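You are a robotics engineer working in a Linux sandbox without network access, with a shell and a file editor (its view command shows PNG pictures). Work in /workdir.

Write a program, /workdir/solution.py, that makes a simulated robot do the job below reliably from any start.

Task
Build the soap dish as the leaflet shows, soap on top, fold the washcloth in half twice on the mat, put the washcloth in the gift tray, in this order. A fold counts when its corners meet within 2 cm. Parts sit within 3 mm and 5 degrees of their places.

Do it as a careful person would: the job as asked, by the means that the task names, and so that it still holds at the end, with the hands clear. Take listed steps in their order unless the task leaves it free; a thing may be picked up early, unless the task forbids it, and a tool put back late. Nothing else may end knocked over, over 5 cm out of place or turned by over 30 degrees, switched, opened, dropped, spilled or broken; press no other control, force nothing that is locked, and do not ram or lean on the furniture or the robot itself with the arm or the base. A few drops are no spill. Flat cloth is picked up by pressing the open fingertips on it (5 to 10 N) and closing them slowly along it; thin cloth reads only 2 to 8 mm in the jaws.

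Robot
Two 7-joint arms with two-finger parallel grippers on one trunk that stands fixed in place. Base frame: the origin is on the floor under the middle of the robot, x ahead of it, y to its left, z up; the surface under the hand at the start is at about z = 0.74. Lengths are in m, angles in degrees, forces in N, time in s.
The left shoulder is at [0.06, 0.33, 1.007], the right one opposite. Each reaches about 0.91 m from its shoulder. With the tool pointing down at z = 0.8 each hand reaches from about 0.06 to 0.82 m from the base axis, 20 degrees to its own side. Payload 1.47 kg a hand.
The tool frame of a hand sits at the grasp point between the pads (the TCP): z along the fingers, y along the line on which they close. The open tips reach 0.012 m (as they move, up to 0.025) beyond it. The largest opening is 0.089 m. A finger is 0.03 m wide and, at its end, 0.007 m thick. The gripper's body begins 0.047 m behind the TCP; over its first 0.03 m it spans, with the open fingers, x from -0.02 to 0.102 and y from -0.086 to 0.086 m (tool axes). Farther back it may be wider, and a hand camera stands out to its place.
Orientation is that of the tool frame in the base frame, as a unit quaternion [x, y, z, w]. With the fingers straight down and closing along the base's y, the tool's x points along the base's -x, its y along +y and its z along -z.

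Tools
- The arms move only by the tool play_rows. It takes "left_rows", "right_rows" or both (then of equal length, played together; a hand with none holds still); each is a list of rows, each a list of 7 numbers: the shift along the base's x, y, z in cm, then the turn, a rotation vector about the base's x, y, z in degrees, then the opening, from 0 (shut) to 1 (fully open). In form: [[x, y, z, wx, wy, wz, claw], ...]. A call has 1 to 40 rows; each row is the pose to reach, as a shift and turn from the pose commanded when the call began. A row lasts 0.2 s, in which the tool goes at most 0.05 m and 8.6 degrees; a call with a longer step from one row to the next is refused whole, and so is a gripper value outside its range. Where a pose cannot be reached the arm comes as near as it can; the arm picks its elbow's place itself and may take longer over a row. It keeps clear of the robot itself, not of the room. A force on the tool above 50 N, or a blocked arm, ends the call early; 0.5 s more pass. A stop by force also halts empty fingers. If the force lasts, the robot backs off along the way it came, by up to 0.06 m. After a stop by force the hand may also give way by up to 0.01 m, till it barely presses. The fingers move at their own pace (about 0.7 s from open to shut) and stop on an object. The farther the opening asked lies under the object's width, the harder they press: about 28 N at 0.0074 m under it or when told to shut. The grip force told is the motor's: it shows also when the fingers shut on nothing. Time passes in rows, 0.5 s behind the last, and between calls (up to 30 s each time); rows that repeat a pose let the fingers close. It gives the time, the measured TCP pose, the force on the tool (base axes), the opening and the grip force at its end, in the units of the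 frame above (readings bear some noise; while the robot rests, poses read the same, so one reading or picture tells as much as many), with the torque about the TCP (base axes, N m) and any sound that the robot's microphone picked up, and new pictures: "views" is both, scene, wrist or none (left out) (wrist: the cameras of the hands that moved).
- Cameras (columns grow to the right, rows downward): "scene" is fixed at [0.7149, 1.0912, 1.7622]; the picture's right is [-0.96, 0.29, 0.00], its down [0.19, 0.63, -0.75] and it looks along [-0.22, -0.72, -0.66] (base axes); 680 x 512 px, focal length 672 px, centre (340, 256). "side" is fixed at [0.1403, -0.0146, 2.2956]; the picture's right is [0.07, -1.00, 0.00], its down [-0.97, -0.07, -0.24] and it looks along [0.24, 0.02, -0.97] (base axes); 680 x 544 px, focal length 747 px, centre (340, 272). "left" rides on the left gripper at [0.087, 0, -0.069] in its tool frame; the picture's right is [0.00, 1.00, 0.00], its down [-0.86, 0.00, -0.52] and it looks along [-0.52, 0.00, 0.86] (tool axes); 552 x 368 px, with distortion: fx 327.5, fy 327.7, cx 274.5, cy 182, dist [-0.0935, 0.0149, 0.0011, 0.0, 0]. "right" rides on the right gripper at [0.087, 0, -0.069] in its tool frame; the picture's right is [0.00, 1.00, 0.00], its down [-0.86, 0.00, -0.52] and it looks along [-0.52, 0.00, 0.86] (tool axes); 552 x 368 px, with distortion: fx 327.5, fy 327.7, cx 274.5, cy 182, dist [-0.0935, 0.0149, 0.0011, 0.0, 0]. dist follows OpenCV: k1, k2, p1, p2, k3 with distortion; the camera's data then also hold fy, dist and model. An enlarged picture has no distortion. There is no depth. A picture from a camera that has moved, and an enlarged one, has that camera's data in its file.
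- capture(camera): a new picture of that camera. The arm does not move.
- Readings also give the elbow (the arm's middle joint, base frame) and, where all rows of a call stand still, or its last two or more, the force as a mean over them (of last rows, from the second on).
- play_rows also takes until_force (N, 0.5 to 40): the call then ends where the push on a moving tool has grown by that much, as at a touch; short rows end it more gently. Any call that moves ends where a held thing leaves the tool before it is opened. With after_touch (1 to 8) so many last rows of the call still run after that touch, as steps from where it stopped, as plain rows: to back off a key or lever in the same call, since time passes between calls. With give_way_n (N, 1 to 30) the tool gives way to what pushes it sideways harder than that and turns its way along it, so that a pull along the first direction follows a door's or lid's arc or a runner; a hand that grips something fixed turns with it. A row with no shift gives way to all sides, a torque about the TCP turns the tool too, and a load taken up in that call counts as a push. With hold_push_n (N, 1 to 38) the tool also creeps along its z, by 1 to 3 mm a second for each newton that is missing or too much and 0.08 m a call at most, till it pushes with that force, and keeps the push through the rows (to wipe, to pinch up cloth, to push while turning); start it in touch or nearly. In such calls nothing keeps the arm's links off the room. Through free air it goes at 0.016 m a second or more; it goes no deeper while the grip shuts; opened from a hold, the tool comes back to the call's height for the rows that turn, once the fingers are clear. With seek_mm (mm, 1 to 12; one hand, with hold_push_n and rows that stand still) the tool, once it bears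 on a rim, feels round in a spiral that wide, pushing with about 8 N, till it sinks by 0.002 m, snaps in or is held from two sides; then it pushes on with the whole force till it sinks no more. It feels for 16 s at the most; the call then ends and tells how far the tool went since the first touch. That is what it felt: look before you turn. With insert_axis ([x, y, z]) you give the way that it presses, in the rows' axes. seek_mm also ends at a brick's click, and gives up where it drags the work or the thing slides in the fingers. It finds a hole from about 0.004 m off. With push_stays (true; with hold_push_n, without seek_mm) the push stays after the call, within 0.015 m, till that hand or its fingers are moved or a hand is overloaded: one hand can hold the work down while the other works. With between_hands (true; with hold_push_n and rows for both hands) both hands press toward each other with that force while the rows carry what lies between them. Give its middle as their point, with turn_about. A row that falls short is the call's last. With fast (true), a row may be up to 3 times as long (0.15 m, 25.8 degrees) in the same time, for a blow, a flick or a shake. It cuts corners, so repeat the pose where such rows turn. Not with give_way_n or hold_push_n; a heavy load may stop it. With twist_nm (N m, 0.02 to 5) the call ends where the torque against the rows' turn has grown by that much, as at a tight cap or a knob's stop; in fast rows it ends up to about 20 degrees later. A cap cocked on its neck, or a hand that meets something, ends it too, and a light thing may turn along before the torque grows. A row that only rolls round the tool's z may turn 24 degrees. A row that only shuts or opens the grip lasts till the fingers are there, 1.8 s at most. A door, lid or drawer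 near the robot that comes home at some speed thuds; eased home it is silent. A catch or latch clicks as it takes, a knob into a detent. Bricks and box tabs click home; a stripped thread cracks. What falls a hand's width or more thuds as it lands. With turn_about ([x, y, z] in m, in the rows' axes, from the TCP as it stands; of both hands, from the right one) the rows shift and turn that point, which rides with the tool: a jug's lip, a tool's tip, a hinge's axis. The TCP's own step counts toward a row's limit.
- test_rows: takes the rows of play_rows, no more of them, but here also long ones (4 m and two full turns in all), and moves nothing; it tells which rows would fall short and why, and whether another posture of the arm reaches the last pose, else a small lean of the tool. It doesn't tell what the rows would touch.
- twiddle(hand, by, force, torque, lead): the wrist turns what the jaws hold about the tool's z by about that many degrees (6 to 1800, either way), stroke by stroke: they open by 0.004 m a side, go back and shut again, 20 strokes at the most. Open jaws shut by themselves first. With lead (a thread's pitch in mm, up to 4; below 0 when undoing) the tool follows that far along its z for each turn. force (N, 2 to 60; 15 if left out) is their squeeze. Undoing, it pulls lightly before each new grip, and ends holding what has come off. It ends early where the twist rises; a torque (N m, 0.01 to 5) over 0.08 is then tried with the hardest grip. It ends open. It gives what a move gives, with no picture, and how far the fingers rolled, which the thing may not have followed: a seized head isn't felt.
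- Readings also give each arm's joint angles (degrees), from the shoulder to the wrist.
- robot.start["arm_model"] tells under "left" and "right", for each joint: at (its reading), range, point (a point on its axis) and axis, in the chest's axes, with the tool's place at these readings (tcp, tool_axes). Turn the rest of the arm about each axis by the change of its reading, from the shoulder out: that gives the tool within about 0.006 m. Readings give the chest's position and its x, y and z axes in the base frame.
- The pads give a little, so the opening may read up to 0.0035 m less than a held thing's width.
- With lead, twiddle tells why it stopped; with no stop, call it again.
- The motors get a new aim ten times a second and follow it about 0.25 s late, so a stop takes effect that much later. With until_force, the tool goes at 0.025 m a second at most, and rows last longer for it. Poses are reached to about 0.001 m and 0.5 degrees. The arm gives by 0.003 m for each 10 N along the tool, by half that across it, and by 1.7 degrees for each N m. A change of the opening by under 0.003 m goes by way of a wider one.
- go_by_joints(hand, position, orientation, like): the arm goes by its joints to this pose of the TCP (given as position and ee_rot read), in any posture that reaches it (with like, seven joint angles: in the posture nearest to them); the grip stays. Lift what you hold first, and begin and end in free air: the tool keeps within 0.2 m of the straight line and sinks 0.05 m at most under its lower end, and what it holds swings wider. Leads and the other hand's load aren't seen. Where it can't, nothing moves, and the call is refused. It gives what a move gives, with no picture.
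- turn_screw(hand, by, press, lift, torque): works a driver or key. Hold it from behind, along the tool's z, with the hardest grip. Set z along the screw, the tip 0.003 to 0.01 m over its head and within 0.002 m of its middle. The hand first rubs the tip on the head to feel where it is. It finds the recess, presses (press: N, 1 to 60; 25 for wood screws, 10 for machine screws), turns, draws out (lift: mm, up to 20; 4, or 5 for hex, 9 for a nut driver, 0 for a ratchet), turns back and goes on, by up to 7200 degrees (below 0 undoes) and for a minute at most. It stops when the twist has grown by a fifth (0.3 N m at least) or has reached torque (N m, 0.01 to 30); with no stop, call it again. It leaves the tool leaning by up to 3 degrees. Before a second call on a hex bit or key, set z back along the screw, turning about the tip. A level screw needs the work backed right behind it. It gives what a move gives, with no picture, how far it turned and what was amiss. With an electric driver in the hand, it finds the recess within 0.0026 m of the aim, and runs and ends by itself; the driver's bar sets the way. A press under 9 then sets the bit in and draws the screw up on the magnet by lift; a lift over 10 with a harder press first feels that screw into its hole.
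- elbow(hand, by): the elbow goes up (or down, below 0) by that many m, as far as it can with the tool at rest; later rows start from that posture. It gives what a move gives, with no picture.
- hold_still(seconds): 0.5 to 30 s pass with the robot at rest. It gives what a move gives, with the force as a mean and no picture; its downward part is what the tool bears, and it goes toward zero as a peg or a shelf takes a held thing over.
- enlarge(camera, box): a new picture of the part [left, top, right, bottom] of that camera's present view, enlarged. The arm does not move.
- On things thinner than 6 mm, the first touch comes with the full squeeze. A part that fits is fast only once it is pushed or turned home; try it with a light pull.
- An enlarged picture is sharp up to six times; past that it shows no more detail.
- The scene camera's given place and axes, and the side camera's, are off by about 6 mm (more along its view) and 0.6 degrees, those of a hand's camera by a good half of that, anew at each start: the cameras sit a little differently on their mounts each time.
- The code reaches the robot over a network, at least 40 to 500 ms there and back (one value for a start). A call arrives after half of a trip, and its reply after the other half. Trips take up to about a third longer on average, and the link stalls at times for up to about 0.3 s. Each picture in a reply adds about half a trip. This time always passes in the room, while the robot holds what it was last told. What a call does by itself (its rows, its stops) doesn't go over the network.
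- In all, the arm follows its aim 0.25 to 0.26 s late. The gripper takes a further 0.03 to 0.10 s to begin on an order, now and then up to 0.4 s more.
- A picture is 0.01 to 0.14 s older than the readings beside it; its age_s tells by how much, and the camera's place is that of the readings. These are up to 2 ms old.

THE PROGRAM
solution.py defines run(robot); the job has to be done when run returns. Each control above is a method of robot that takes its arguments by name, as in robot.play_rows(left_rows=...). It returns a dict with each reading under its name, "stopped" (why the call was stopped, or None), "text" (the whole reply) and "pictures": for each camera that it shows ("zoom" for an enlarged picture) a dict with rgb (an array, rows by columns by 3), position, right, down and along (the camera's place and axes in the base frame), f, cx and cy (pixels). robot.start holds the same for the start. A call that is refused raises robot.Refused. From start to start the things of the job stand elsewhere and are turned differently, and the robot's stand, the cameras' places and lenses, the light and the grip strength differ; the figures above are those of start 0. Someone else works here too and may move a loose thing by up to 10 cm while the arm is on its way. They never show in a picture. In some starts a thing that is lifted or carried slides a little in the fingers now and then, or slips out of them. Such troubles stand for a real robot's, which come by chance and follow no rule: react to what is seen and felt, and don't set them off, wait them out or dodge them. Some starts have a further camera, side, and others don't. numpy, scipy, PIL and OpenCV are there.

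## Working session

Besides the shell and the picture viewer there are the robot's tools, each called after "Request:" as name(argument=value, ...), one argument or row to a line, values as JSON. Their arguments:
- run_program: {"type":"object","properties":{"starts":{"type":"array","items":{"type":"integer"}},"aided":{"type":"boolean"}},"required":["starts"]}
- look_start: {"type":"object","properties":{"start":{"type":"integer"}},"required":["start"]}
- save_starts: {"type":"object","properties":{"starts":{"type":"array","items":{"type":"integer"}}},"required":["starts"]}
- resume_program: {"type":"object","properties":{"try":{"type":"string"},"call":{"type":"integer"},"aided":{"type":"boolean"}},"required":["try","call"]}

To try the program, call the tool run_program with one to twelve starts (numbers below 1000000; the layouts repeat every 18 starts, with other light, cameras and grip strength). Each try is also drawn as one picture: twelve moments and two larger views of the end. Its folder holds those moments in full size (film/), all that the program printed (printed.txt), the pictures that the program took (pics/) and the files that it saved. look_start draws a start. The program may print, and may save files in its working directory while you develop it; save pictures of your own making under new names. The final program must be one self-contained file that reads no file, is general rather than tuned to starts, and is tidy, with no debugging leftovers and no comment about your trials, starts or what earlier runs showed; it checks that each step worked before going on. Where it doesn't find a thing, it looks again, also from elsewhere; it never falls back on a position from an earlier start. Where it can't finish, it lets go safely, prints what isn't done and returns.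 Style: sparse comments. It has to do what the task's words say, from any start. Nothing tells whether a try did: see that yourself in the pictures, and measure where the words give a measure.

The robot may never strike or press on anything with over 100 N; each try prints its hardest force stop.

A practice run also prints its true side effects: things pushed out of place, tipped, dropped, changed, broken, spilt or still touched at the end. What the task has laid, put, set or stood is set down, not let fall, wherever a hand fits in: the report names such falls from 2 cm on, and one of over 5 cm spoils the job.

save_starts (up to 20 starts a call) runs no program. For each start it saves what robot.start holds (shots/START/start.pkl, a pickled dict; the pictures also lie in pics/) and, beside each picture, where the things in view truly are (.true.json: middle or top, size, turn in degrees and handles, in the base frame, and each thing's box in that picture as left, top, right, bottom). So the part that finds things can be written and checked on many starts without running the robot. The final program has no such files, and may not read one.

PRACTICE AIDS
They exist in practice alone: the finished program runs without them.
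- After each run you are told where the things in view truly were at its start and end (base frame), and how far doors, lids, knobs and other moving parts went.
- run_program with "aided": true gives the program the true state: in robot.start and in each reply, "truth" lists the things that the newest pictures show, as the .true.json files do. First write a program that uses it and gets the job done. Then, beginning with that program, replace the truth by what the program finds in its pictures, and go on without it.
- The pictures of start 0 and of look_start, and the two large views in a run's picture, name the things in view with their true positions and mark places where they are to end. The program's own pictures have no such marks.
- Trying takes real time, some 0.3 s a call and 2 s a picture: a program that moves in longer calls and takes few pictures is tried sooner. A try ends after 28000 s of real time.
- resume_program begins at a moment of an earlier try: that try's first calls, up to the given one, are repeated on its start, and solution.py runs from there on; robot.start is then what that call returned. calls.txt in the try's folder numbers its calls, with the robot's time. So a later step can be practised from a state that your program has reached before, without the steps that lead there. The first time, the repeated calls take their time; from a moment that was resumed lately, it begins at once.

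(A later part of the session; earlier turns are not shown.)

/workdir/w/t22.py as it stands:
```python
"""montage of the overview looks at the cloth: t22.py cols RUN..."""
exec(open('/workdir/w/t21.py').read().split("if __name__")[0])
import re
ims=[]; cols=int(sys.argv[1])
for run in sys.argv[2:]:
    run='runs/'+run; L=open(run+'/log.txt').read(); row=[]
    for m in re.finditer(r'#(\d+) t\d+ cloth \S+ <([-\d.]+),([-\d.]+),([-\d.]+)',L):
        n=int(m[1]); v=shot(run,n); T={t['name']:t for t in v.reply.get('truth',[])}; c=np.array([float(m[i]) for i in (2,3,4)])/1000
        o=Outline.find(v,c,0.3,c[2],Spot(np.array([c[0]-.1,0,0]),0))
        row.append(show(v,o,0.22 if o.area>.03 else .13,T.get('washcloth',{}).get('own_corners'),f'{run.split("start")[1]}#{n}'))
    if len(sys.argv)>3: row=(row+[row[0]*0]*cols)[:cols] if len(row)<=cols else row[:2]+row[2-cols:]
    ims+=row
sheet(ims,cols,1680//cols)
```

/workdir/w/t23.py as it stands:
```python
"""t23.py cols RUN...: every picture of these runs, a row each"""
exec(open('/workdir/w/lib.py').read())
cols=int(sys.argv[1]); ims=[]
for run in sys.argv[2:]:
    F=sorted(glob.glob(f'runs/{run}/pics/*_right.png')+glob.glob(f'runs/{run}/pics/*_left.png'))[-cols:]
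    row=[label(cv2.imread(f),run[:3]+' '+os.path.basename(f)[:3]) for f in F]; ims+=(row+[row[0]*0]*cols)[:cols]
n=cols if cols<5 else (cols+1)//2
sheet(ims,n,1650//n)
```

Request:
resume_program(
  try="051_start8",
  call=189,
  aided=true,
)

```text
start 8: the program ran to its end; ended at 417 s after 10 calls; force stops 0; side effects: none; picture: runs/057_start8/film.png
truly, at the start (base frame, m): slat middle [0.38, 0.064, 0.75], turned 48.0 degrees; slat middle [0.432, 0.218, 0.748], turned -141.0 degrees; slat middle [0.419, -0.098, 0.75], turned 96.0 degrees; slat middle [0.402, 0.439, 0.748], turned 94.0 degrees; slat middle [0.592, 0.0, 0.75], turned -85.0 degrees; slat middle [0.395, 0.137, 0.75], turned 78.0 degrees; orange soap middle [0.542, -0.467, 0.757], turned 25.0 degrees; washcloth middle [0.58, 0.342, 0.76], its own corners [[0.583, 0.341, 0.743], [0.632, 0.234, 0.743], [0.465, 0.377, 0.743], [0.625, 0.48, 0.744]], 34% lying open; mat top [0.512, -0.04, 0.742], turned 90.0 degrees; gift tray inside top [0.542, -0.467, 0.744], turned -147.0 degrees; soap dish middle [0.452, -0.328, 0.752], turned 33.0 degrees; gift tray middle [0.507, -0.413, 0.752], turned 33.0 degrees
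truly, at the end (base frame, m): slat middle [0.437, -0.338, 0.761], turned 34.0 degrees; slat middle [0.481, -0.309, 0.761], turned -146.0 degrees; slat middle [0.394, -0.367, 0.761], turned 34.0 degrees; slat middle [0.502, -0.295, 0.761], turned 34.0 degrees; slat middle [0.416, -0.352, 0.761], turned -146.0 degrees; slat middle [0.459, -0.323, 0.761], turned 34.0 degrees; orange soap middle [0.449, -0.331, 0.783], turned 34.0 degrees; washcloth middle [0.332, 0.032, 0.753], its own corners [[0.265, 0.102, 0.725], [0.262, 0.101, 0.735], [0.257, 0.085, 0.741], [0.278, 0.093, 0.719]], 24% lying open; mat top [0.512, -0.04, 0.742], turned 90.0 degrees; gift tray inside top [0.542, -0.467, 0.744], turned -147.0 degrees; gift tray middle [0.507, -0.413, 0.752], turned 33.0 degrees; soap dish middle [0.448, -0.331, 0.752], turned 34.0 degrees
```

```bash
cd /workdir; for r in 055 056 057; do grep -vE "TRUE|sides|cloth |elbow" runs/${r}_start8/log.txt | cut -c1-220 | tail -n +4; done; python3 w/t23.py 2 055_start8 056_start8 057_start8; python3 -c "
import cv2; a=cv2.imread('/workdir/w/a.png'); cv2.imwrite('/workdir/w/a.png',cv2.resize(a,None,fx=.55,fy=.55,interpolation=cv2.INTER_AREA))"
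```

```text
#7 t406 push from P<552.9,40.6,759.7 y176.9 l0.0,0.0> P<553.1,39.7,757.9 y177.0 l-0.0,0.0> 0.119
#8 t411 pushed [0.8 1.2 0.3] [13.62 18.62 15.62 16.62]
#11 t418 STATE 2 True order [3, 0, 1, 2] along [0, 11, 10, -2] across [0, -5, -1, -4] z [-3, 5, 15, 23] xy 13 xyz 26
#4 t401 short [right] None [[P<556.2,28.4,863.5 y176.6 l-29.3,1.8> P<560.5,39.3,821.4 y177.0 l-30.0,1.6> [24.3 68.6 19 28.5 0.2 107.7 38.7]]]
#6 t403 short [right] None [[P<556.4,30.2,852.6 y176.9 l-29.3,1.7> P<560.5,39.3,821.4 y177.0 l-30.0,1.6> [24.7 70 18.9 27.5 -0.1 107.3 38.1]]]
#9 t407 short [right] None [[P<555.5,32.8,850.8 y177.2 l-29.4,1.4> P<560.5,39.3,821.4 y177.0 l-30.0,1.6> [25.5 72.3 19.6 23.5 -0.9 109 38.5]]]
#10 t408 FAILED the right arm does not get to [0.56 0.04 0.82]
#6 t405 push from P<546.5,40.5,764.4 y177.1 l24.8,-1.2> P<546.8,40.1,761.1 y177.1 l25.0,-1.3> 0.119
#7 t410 pushed [2.5 0.9 1.8] [20.62 32.62 34.62 40.62]
#10 t417 STATE 2 True order [3, 0, 1, 2] along [0, 10, 9, -7] across [0, -13, -16, -21] z [-21, -15, -5, 1] xy 22 xyz 31
```

View /workdir/w/a.png

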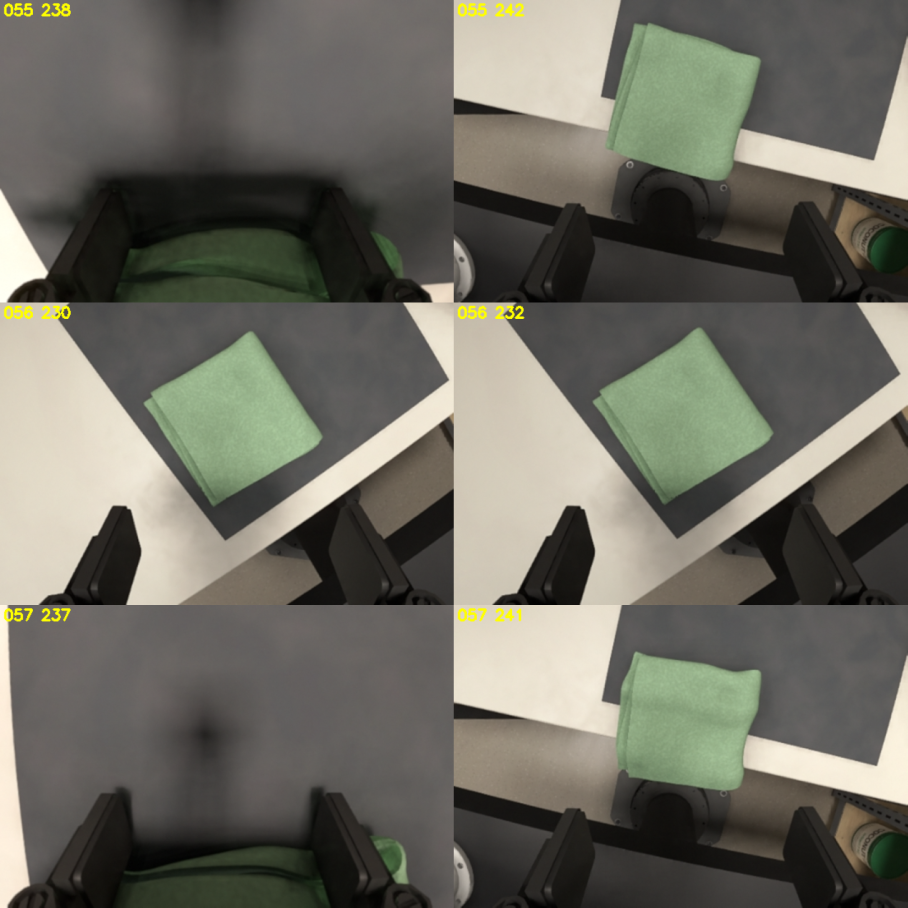

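```bash
cd /workdir
grep -E "^#(14[7-9]|15[0-9]) " runs/051_start8/log.txt | grep -v cloth | cut -c1-250; echo; grep -E "^#(23[7-9]|24[0-9]|25[0-9]|26[0-9]|271) " runs/051_start1/log.txt | grep -E "pair|corner|TROU|scoop|pinch"| cut -c1-250; echo; grep -E "^#(13[5-9]|1[4-9][0-9]) " runs/051_start12/log.txt | grep -E "pair|corner|TROU|scoop|pinch|touch"| cut -c1-200;  python3 w/t22.py 7 051_start1; cp w/a.png w/b.png; python3 w/t22.py 7 051_start12; python3 -c "
import cv2,numpy as np; a=cv2.imread('/workdir/w/a.png'); b=cv2.imread('/workdir/w/b.png'); cv2.imwrite('/workdir/w/a.png',np.vstack([b,a]))"
```

```text
#147 t283 STATE 0 False 
#147 t283 pair 1.999 {left:<297.4,156.6,745.0 y167.1 s0.97> right:<431.5,-100.6,745.0 y-95.4 s0.92>} {left:1 right:-1}
#148 t286 corner <297.4,156.6,745.0 y167.1 s0.97> <294.1,157.7,745.0 y168.7 s1.00>
#148 t286 corner <431.5,-100.6,745.0 y-95.4 s0.92> <428.3,-99.6,745.0 y-96.3 s0.90>
#151 t291 edge touch [0.9022 -0.883 -0.698] [-0.8 -0.3 3.7]
#155 t296 edge touch [-0.1058 0.6533 0.302] [-1 -0.9 1.9]
#156 t298 STOP stopped in row 5 (left hand): the force on the tool passed its limit at 50 N (the readings are from after the stop); the commanded pose is now the measured one
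#156 t298 scoop [[0.0171 [-0.4 0.7 1.5]] [0.0173 [0.1 0.5 1.9]]]
#157 t300 scoop [[0.0034 [-1.9 -0.4 7.3]] [0.0029 [-2.8 -4.2 9.2]]]
#159 t310 taut 0.1473 [[-0.4 -1.7 -0.3] [0.6 2.8 0]] [0.0034 0.0029]

#237 t441 pair 1.807 {left:<505.9,208.3,745.0 y157.0 s1.00> right:<485.0,-3.4,745.0 y-134.2 s1.00>} {left:1 right:-1}
#239 t445 corner <505.9,208.3,745.0 y157.0 s1.00> <504.7,206.7,745.0 y161.1 s0.87>
#239 t445 corner <485.0,-3.4,745.0 y-134.2 s1.00> None
#239 t445 TROUBLE the washcloth is not where it was
#245 t454 pair 1.41 {left:<504.8,208.6,745.0 y157.0 s1.00> right:<479.5,-2.7,745.0 y-136.3 s1.00>} {left:1 right:-1}
#246 t457 corner <504.8,208.6,745.0 y157.0 s1.00> <504.5,206.5,745.0 y161.6 s0.84>
#246 t457 corner <479.5,-2.7,745.0 y-136.3 s1.00> None
#246 t457 TROUBLE the washcloth is not where it was
#253 t468 corner <479.4,-1.8,745.0 y-138.3 s1.00> None
#253 t468 TROUBLE the washcloth is not where it was
#259 t477 corner <717.9,134.6,745.0 y-26.6 s1.00> <714.9,132.3,745.0 y-27.8 s1.00>
#265 t485 scoop [[0.0169 [2.3 -0.6 4.4]]]
#266 t488 scoop [[0.0045 [1.7 -0.5 6.4]]]

#135 t252 pair 1.554 {left:<703.5,311.3,745.0 y63.5 s0.97> right:<544.6,182.1,745.0 y-168.7 s0.96>} {left:1 right:-1}
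#137 t258 corner <703.5,311.3,745.0 y63.5 s0.97> <703.3,309.8,745.0 y63.6 s1.00>
#137 t258 corner <544.6,182.1,745.0 y-168.7 s0.96> <544.6,181.2,745.0 y-167.0 s1.00>
#140 t263 edge touch [0.6873 -0.6773 3.902] [0.4 -0.7 3.4]
#141 t265 edge touch [-1.016 -0.5524 1.947] [-0.6 -1.3 0.4]
#142 t266 scoop [[0.0182 [2.2 1.2 4.3]] [0.0181 [-3.2 -0.8 5.8]]]
#143 t268 scoop [[0.0022 [0.2 1.6 7.8]] [0.0002 [-1.9 -1 7.9]]]
#143 t268 TROUBLE the fingers missed the washcloth's edge
#150 t283 corner <545.5,182.4,745.0 y-166.7 s1.00> <544.9,181.3,745.0 y-165.9 s1.00>
#155 t289 edge touch [0.9552 -0.1777 0.402] [-0.6 0.4 0.5]
#156 t291 scoop [[0.0186 [-2.9 -0.2 7.4]]]
#157 t292 scoop [[0.0031 [-0.3 -2 2.8]]]
#163 t311 corner <534.7,16.1,745.0 y-74.9 s0.87> <531.9,18.7,745.0 y-77.3 s1.00>
#166 t316 edge touch [-0.6071 -0.1423 0.302] [0 -0.2 2.1]
#167 t318 scoop [[0.0174 [-0.9 -0.8 6.1]]]
#168 t320 scoop [[0.0033 [-1.2 -0.3 2.8]]]
#174 t336 pair 1.335 {left:<495.9,410.3,745.0 y124.7 s0.73> right:<424.3,114.5,745.0 y-168.7 s0.54>} {left:1 right:-1}
#175 t340 corner <495.9,410.3,745.0 y124.7 s0.73> <493.5,405.5,745.0 y130.4 s0.69>
#175 t340 corner <424.3,114.5,745.0 y-168.7 s0.54> <424.8,119.9,745.0 y-168.2 s1.00>
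#178 t345 edge touch [0.44 -0.164 2.202] [-1.4 0.1 3]
#181 t349 edge touch [0.4546 1.15 4.402] [-0.5 -1.1 2.6]
#182 t350 scoop [[0.0168 [0 0.6 5]] [0.0177 [-0.8 -0.7 6]]]
#183 t353 scoop [[0.0036 [-1 0.5 9.4]] [0 [-1.5 -0.5 8.5]]]
#183 t353 TROUBLE the fingers missed the washcloth's edge
#191 t367 corner <588.0,177.9,745.0 y-34.0 s0.77> <585.0,176.7,745.0 y-32.6 s0.70>
#196 t374 edge touch [0.2748 -0.5578 1.602] [-0.6 0.4 3]
#197 t376 scoop [[0.0181 [1.9 -0.7 5.1]]]
#198 t378 scoop [[0.0044 [0.2 0 8.6]]]
```

View /workdir/w/a.png

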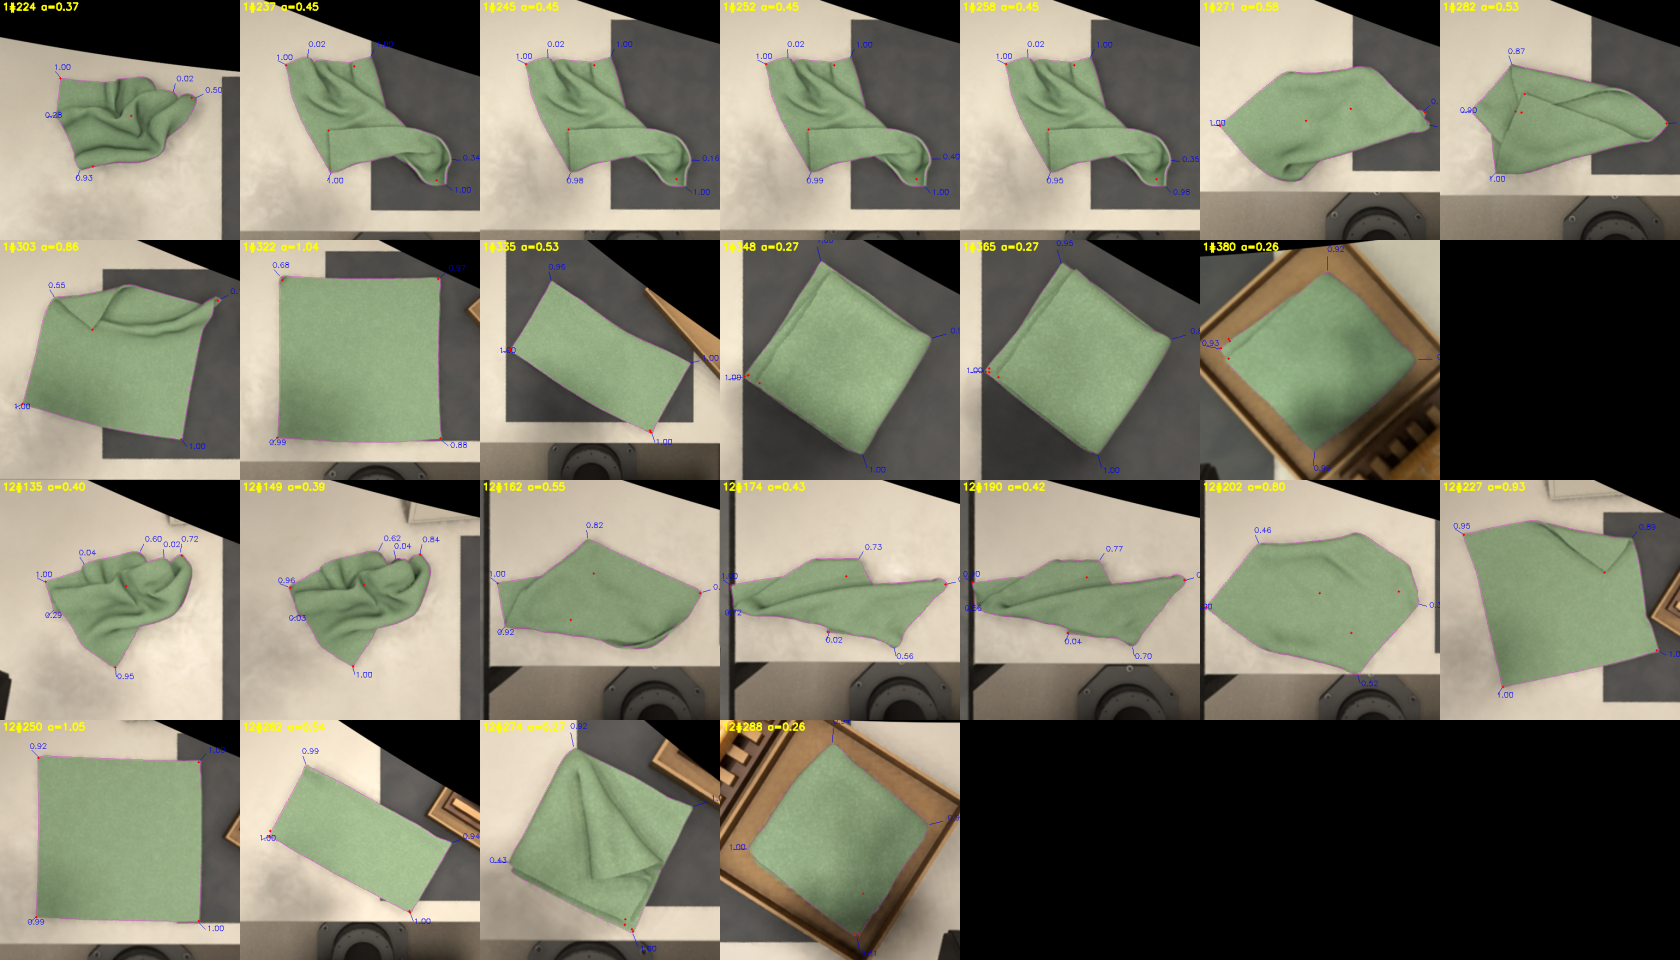

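```bash
cd /workdir; ls; wc -l src/*; cat build.py
```

```text
build.py
exp
pics
runs
shots
solution.py
src
start0
w
    53 src/00_head.py
   186 src/10_motion.py
   126 src/20_camera.py
   161 src/25_fitting.py
   169 src/30_finding.py
    87 src/35_outline.py
   157 src/40_workplace.py
   511 src/50_dish.py
   198 src/55_cloth_grips.py
   112 src/58_unfold.py
   197 src/60_cloth.py
  1957 total
import sys,glob
parts=[open(f).read().strip('\n') for f in sorted(glob.glob('/workdir/src/*.py'))]
final='--final' in sys.argv
parts+=[open(f).read().strip('\n') for f in sys.argv[1:] if f!='--final']
src='\n\n\n'.join(parts)+'\n'
if final: src=''.join(l for l in src.splitlines(True) if '# DEV' not in l)
compile(src,'solution.py','exec')
open('/workdir/solution.py','w').write(src)
print(len(src.splitlines()),'lines')
```

```bash
cd /workdir; cat src/00_head* src/10_motion* src/20_camera*
```

```text
"""Builds the slatted soap dish, folds the washcloth twice on the mat and lays it in the gift tray."""
import itertools
import math
from dataclasses import dataclass, replace

import cv2
import numpy as np
from scipy import ndimage, optimize
from scipy.spatial.transform import Rotation

HANDS = ("left", "right")
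SIDE = {"left": 1, "right": -1}
SHOULDER = {"left": np.array([0.06, 0.33, 1.007]), "right": np.array([0.06, -0.33, 1.007])}
MAX_OPEN = 0.089
TOOL_DOWN = Rotation.from_quat([0, 1, 0, 0])
UP = np.array([0.0, 0.0, 1.0])


class Failed(Exception):
    pass


class OutOfPlace(Failed):
    """The cloth has to be spread out anew."""


def unit(v):
    v = np.asarray(v, float)
    return v / (np.linalg.norm(v) + 1e-12)


def dist(a, b):
    return float(np.linalg.norm(np.asarray(a)[:2] - np.asarray(b)[:2]))


def heading(deg):
    return np.array([math.cos(math.radians(deg)), math.sin(math.radians(deg))])


def bearing(v):
    return math.degrees(math.atan2(v[1], v[0]))


def wrap(deg, period=360):
    return (deg + period / 2) % period - period / 2


def perp(v):
    return np.array([-v[1], v[0]])


def at(xy, z):
    return np.array([xy[0], xy[1], z], float)
# ---------------------------------------------------------------- motion

def tip_length(width):
    """How far the fingertips reach beyond the TCP at this opening."""
    return math.sqrt(0.055 ** 2 - (width / 2 - 0.0082) ** 2) - 0.030


@dataclass
class Pose:
    """A TCP pose. At yaw 0 the camera is on the robot's side; lean tips the fingers that way, in degrees."""
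    p: np.ndarray
    yaw: float
    lean: tuple = (0.0, 0.0)
    width: float = None

    @property
    def rot(self):
        swing = Rotation.from_rotvec([self.lean[1], -self.lean[0], 0], degrees=True)
        return swing * Rotation.from_euler("z", self.yaw, degrees=True) * TOOL_DOWN

    @property
    def axes(self):
        return self.rot.as_matrix()

    def shifted(self, d, **changes):
        return replace(self, p=self.p + np.asarray(d, float), **changes)

    def raised(self, dz, **changes):
        return self.shifted(UP * dz, **changes)

    def level(self, z, **changes):
        return replace(self, p=at(self.p, z), **changes)

    @staticmethod
    def of(p, rot):
        z = rot.apply(UP)
        lean = unit(z[:2]) * math.degrees(math.acos(np.clip(-z[2], -1, 1)))
        swing = Rotation.from_rotvec([lean[1], -lean[0], 0], degrees=True)
        return Pose(np.array(p, float), bearing(-(swing.inv() * rot).apply([1, 0, 0])), tuple(lean))


def azimuth(hand, p):
    return bearing(np.asarray(p)[:2] - SHOULDER[hand][:2])


def wrist_turn(hand, pose):
    """0 to 360; the last joint's stops lie near both ends."""
    return (pose.yaw - azimuth(hand, pose.p)) % 360


def stretch(hand, pose):
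    """Distance from shoulder to wrist; the arm is straight at 0.649."""
    z = pose.axes[:, 2]
    flange = pose.p - 0.247 * z - SHOULDER[hand]
    return float(np.linalg.norm(flange - 0.076 * unit(flange - z * (flange @ z))))


def within_reach(hand, pose, toward=None, most=40):
    """The pose leaned outward (or along toward) just enough to be reached, with its fingertips in place."""
    out = unit(pose.p[:2] - SHOULDER[hand][:2])
    if toward is not None:
        out = unit(toward) * np.sign(np.dot(toward, out))
    tip = pose.p + 0.025 * pose.axes[:, 2]
    for angle in range(0, most + 1, 2):
        leaned = replace(pose, lean=tuple(np.add(pose.lean, out * angle)))
        leaned.p = tip - 0.025 * leaned.axes[:, 2]
        if stretch(hand, leaned) < 0.634:
            return leaned
    return None


class Arms:
    def __init__(self, robot):
        self.robot = robot
        self.last = robot.start
        self.width = {h: min(self.opening(h), MAX_OPEN) for h in HANDS}
        self.aim = {h: self.pose(h) for h in HANDS}

    def call(self, name, **args):
        reply = getattr(self.robot, name)(**args)
        if "left_position" in reply:
            self.last = reply
        return reply

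    def pose(self, hand):
        pose = Pose.of(self.last[hand + "_position"], Rotation.from_quat(self.last[hand + "_ee_rot"]))
        return replace(pose, width=self.width[hand])

    def opening(self, hand):
        return self.last[hand + "_grip_width"]

    def force(self, hand):
        return np.array(self.last.get(hand + "_mean force", self.last[hand + "_force"]))

    def _unwound(self, hand, poses):
        """The present aim and the given poses, with yaws that do not turn over the last joint's stops."""
        now = replace(self.aim[hand], width=self.width[hand])
        turn = 180 + SIDE[hand] * self.last[hand + "_joint angles"][6]
        offset = wrap(turn - wrist_turn(hand, now))
        path = [replace(now, yaw=turn - offset + azimuth(hand, now.p))]
        for pose in poses:
            step = wrap(pose.yaw - path[-1].yaw)
            turn = path[-1].yaw + step - azimuth(hand, pose.p) + offset
            if abs(step) > 25 and not 8 < turn < 352:
                step -= 360 * np.sign(turn - 180)
            path.append(replace(pose, yaw=path[-1].yaw + step,
                                width=path[-1].width if pose.width is None else pose.width))
        return path

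    def _steps(self, paths, step, turn):
        """Cuts the paths into rows; hands that move together pass their waypoints together."""
        paths = {h: self._unwound(h, poses) for h, poses in paths.items()}
        out = {h: [] for h in paths}
        for i in range(1, len(next(iter(paths.values())))):
            n = 1
            for path in paths.values():
                a, b = path[i - 1], path[i]
                angle = abs(b.yaw - a.yaw) + dist(a.lean, b.lean)
                n = max(n, math.ceil(np.linalg.norm(b.p - a.p) / step), math.ceil(angle / turn))
            for h, path in paths.items():
                a, b = path[i - 1], path[i]
                for t in np.arange(1, n + 1) / n:
                    out[h].append(Pose(a.p + t * (b.p - a.p), a.yaw + t * (b.yaw - a.yaw),
                                       tuple(np.add(a.lean, t * np.subtract(b.lean, a.lean))),
                                       a.width + t * (b.width - a.width)))
        return out

    def _rows(self, hand, poses):
        now = self.aim[hand]
        back = now.rot.inv()
        return [[*map(float, (q.p - now.p) * 100), *map(float, (q.rot * back).as_rotvec(degrees=True)),
                 float(np.clip(q.width / MAX_OPEN, 0, 1))] for q in poses]

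    def play(self, steps, **options):
        count = len(next(iter(steps.values())))
        for part in np.array_split(np.arange(count), math.ceil(count / 40)):
            rows = {h + "_rows": self._rows(h, [poses[i] for i in part]) for h, poses in steps.items()}
            reply = self.call("play_rows", **rows, **options)
            for h, poses in steps.items():
                self.aim[h] = poses[part[-1]]
                self.width[h] = self.aim[h].width
                if reply["stopped"] or "hold_push_n" in options or not self.arrived(h):
                    self.aim[h] = self.pose(h)
            if reply["stopped"]:
                break
        return reply

    def arrived(self, hand, goal=None, within=0.009):
        now, goal = self.pose(hand), goal or self.aim[hand]
        return np.linalg.norm(now.p - goal.p) < within and (now.rot * goal.rot.inv()).magnitude() < 6 * within

    def raise_elbow(self, hand):
        """Brings the elbow back up where it has swung to one side, sooner if that is outward."""
        pose = self.pose(hand)
        line = unit(pose.p - 0.247 * pose.axes[:, 2] - SHOULDER[hand])
        elbow, up = (unit(v - line * (v @ line)) for v in (self.last[hand + "_elbow"] - SHOULDER[hand], UP))
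        outward = -SIDE[hand] * math.degrees(math.atan2(np.cross(up, elbow) @ line, elbow @ up))
        if not -25 < outward < 14:
            self.call("elbow", hand=hand, by=0.15)
            note("elbow", hand, outward, self.last[hand + "_joint angles"])  # DEV

    def move(self, hand, *poses, **options):
        return self.move_all({hand: poses}, **options)

    def move_all(self, paths, step=0.04, turn=7.5, **options):
        return self.play(self._steps(paths, step, turn), **options)

    def can_follow(self, paths):
        steps = self._steps(paths, 0.15, 45)
        text = self.call("test_rows", **{h + "_rows": self._rows(h, q) for h, q in steps.items()})["text"]
        return "fall short" not in text

    def grip(self, widths, rows=1, **options):
        return self.move_all({h: [replace(self.aim[h], width=w)] * rows for h, w in widths.items()}, **options)

    def settle(self, hand, goal, within=0.0004, tries=4):
        """Takes out the arm's play by small steps."""
        for _ in range(tries):
            now = self.pose(hand)
            if np.linalg.norm((goal.p - now.p) * [1, 1, 0.4]) < within and (goal.rot * now.rot.inv()).magnitude() < within * 15:
                break
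            self.close_in(hand, goal)

    def close_in(self, hand, goal, **options):
        now, aim = self.pose(hand), self.aim[hand]
        return self.move(hand, Pose.of(aim.p + 0.85 * (goal.p - now.p), goal.rot * now.rot.inv() * aim.rot), **options)
# ---------------------------------------------------------------- pictures

CAMERA_AT = np.array([0.087, 0.0, -0.069])
CAMERA_TILT = 31.2


class View:
    """A picture with its camera; mount is the correction (shift, turn) to the camera's stated place."""

    def __init__(self, picture, mount, cast, width):
        self.rgb = np.ascontiguousarray(picture["rgb"])
        self.stated = np.array(picture["position"], float), Rotation.from_matrix(
            np.array([picture["right"], picture["down"], picture["along"]], float).T).as_matrix()
        self.k = np.array([[picture["f"], 0, picture["cx"]], [0, picture.get("fy", picture["f"]), picture["cy"]], [0, 0, 1]])
        self.dist = np.array(picture.get("dist", np.zeros(5)), float)
        self.log = cv2.GaussianBlur(np.log(self.rgb.astype(np.float32) + 25), (0, 0), 0.6)
        self.remount(mount)
        self.clear = np.ones(self.rgb.shape[:2], np.uint8)
        self._mask_fingers(width)
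        smooth = cv2.GaussianBlur(self.rgb.astype(np.float32), (0, 0), 0.7)
        red, yellow = np.moveaxis(chroma(smooth) - cast, -1, 0)
        self.warm = ramp(red + yellow, 0.1, 0.24) * ramp(red, -0.1, -0.04) * ramp(smooth[..., 0], 30, 50)
        self.green = ramp(yellow - red, 0.14, 0.28) * ramp(-red, 0.07, 0.14) * ramp(smooth[..., 1], 15, 30)
        self.bright = ramp(smooth[..., 1], 115, 165)

    def remount(self, mount):
        origin, axes = self.stated
        self.origin = origin + axes @ mount[:3]
        self.axes = axes @ Rotation.from_rotvec(mount[3:]).as_matrix()

    def _mask_fingers(self, width):
        turn = Rotation.from_euler("y", -CAMERA_TILT, degrees=True).apply([[0, 1, 0], [-1, 0, 0], [0, 0, 1]])
        for side in (-1, 1):
            for near, far, thick in ((tip_length(width) + 0.002, -0.018, 0.012), (-0.018, -0.04, 0.03)):
                box = np.array(list(itertools.product((-0.018, 0.018), side * (width / 2 + np.array([-0.003, thick])), (near, far))))
                px = self._pixels((box - CAMERA_AT) @ turn.T)
                cv2.fillConvexPoly(self.clear, cv2.convexHull(px.astype(np.int32)), 0)

    def _pixels(self, q):
        depth = np.maximum(q[..., 2], 1e-3)
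        x, y = np.clip(q[..., 0] / depth, -2, 2), np.clip(q[..., 1] / depth, -2, 2)
        k1, k2, p1, p2, k3 = self.dist
        r = x * x + y * y
        s = 1 + r * (k1 + r * (k2 + r * k3))
        u = x * s + 2 * p1 * x * y + p2 * (r + 2 * x * x)
        v = y * s + p1 * (r + 2 * y * y) + 2 * p2 * x * y
        return np.stack([self.k[0, 0] * u + self.k[0, 2], self.k[1, 1] * v + self.k[1, 2]], -1) - 0.5

    def project(self, points):
        return self._pixels((np.asarray(points, float) - self.origin) @ self.axes)

    def on_plane(self, pixels, z):
        flat = cv2.undistortPoints(np.reshape(pixels, (-1, 1, 2)) + 0.5, self.k, self.dist)[:, 0]
        rays = np.c_[flat, np.ones(len(flat))] @ self.axes.T
        return self.origin + rays * ((z - self.origin[2]) / rays[:, 2:])

    def sample(self, image, pixels):
        px = np.asarray(pixels, np.float32)
        return cv2.remap(image, px[..., 0], px[..., 1], cv2.INTER_LINEAR, borderValue=0)

    def sees(self, points, margin=3):
        u, v = np.moveaxis(np.rint(self.project(points)).astype(int), -1, 0)
        rows, cols = self.clear.shape
        inside = (u >= margin) & (u < cols - margin) & (v >= margin) & (v < rows - margin)
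        return inside & (self.clear[np.clip(v, 0, rows - 1), np.clip(u, 0, cols - 1)] > 0)


class Plan:
    """A view drawn on a level plane; columns run along x, rows along y."""

    def __init__(self, view, centre, half, z, cell=0.001):
        self.view, self.cell, self.z = view, cell, z
        half = np.broadcast_to(half, 2)
        self.corner = np.asarray(centre)[:2] - half
        x, y = np.meshgrid(*(self.corner[i] + cell * np.arange(int(2 * half[i] / cell)) for i in range(2)))
        self.points = np.stack([x, y, np.full_like(x, z)], -1)
        self.pixels = view.project(self.points)
        self.seen = view.sees(self.points)
        self.warm, self.green, bright = (self.sample(image) for image in (view.warm, view.green, view.bright))
        grey = np.maximum(self.seen - self.warm - self.green, 0)
        self.pale, self.dark = grey * bright, grey * (1 - bright)

    def sample(self, image):
        return self.view.sample(np.float32(image), self.pixels) * self.seen

    def xy(self, cells):
        return self.corner + np.asarray(cells, float) * self.cell

    def cells(self, xy):
        return (np.asarray(xy)[..., :2] - self.corner) / self.cell


def chroma(rgb):
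    """Logs of red over green and of green over blue."""
    log = np.log(rgb.astype(np.float32) + 2)
    return log[..., :2] - log[..., 1:]


def cast_of(rgb):
    """The chroma that this camera gives to grey."""
    rgb = cv2.blur(rgb, (5, 5))[::3, ::3].reshape(-1, 3)
    tints, cast = chroma(rgb[(rgb.max(1) < 250) & (rgb[:, 1] > 50)]), np.array([0, 0.03])
    for radius in (0.2, 0.12, 0.09, 0.09):
        near = tints[np.linalg.norm(tints - cast, axis=1) < radius]
        cast = np.median(near, 0) if len(near) else cast
    return cast


def ramp(x, low, high):
    return np.clip((x - low) / (high - low), 0, 1).astype(np.float32)


def viewing_pose(hand, target, height, turn=180, aside=(0, 0)):
    """A pose whose camera looks down on the target, as steeply as the arm's reach allows."""
    az = azimuth(hand, target)
    for back in np.arange(0, 0.4, 0.02):
        eye = at(np.asarray(target)[:2] + aside - back * heading(az), target[2] + height)
        sight = unit(target - eye)
        up = at(-heading(az + turn), 0)
        up = unit(up - sight * (up @ sight))
        axes = Rotation.from_matrix(np.array([up, np.cross(sight, up), sight]).T) * Rotation.from_euler(
            "y", CAMERA_TILT - 8, degrees=True)
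        pose = Pose.of(eye - axes.apply(CAMERA_AT), axes)
        if stretch(hand, pose) < 0.62:
            break
    return pose
```

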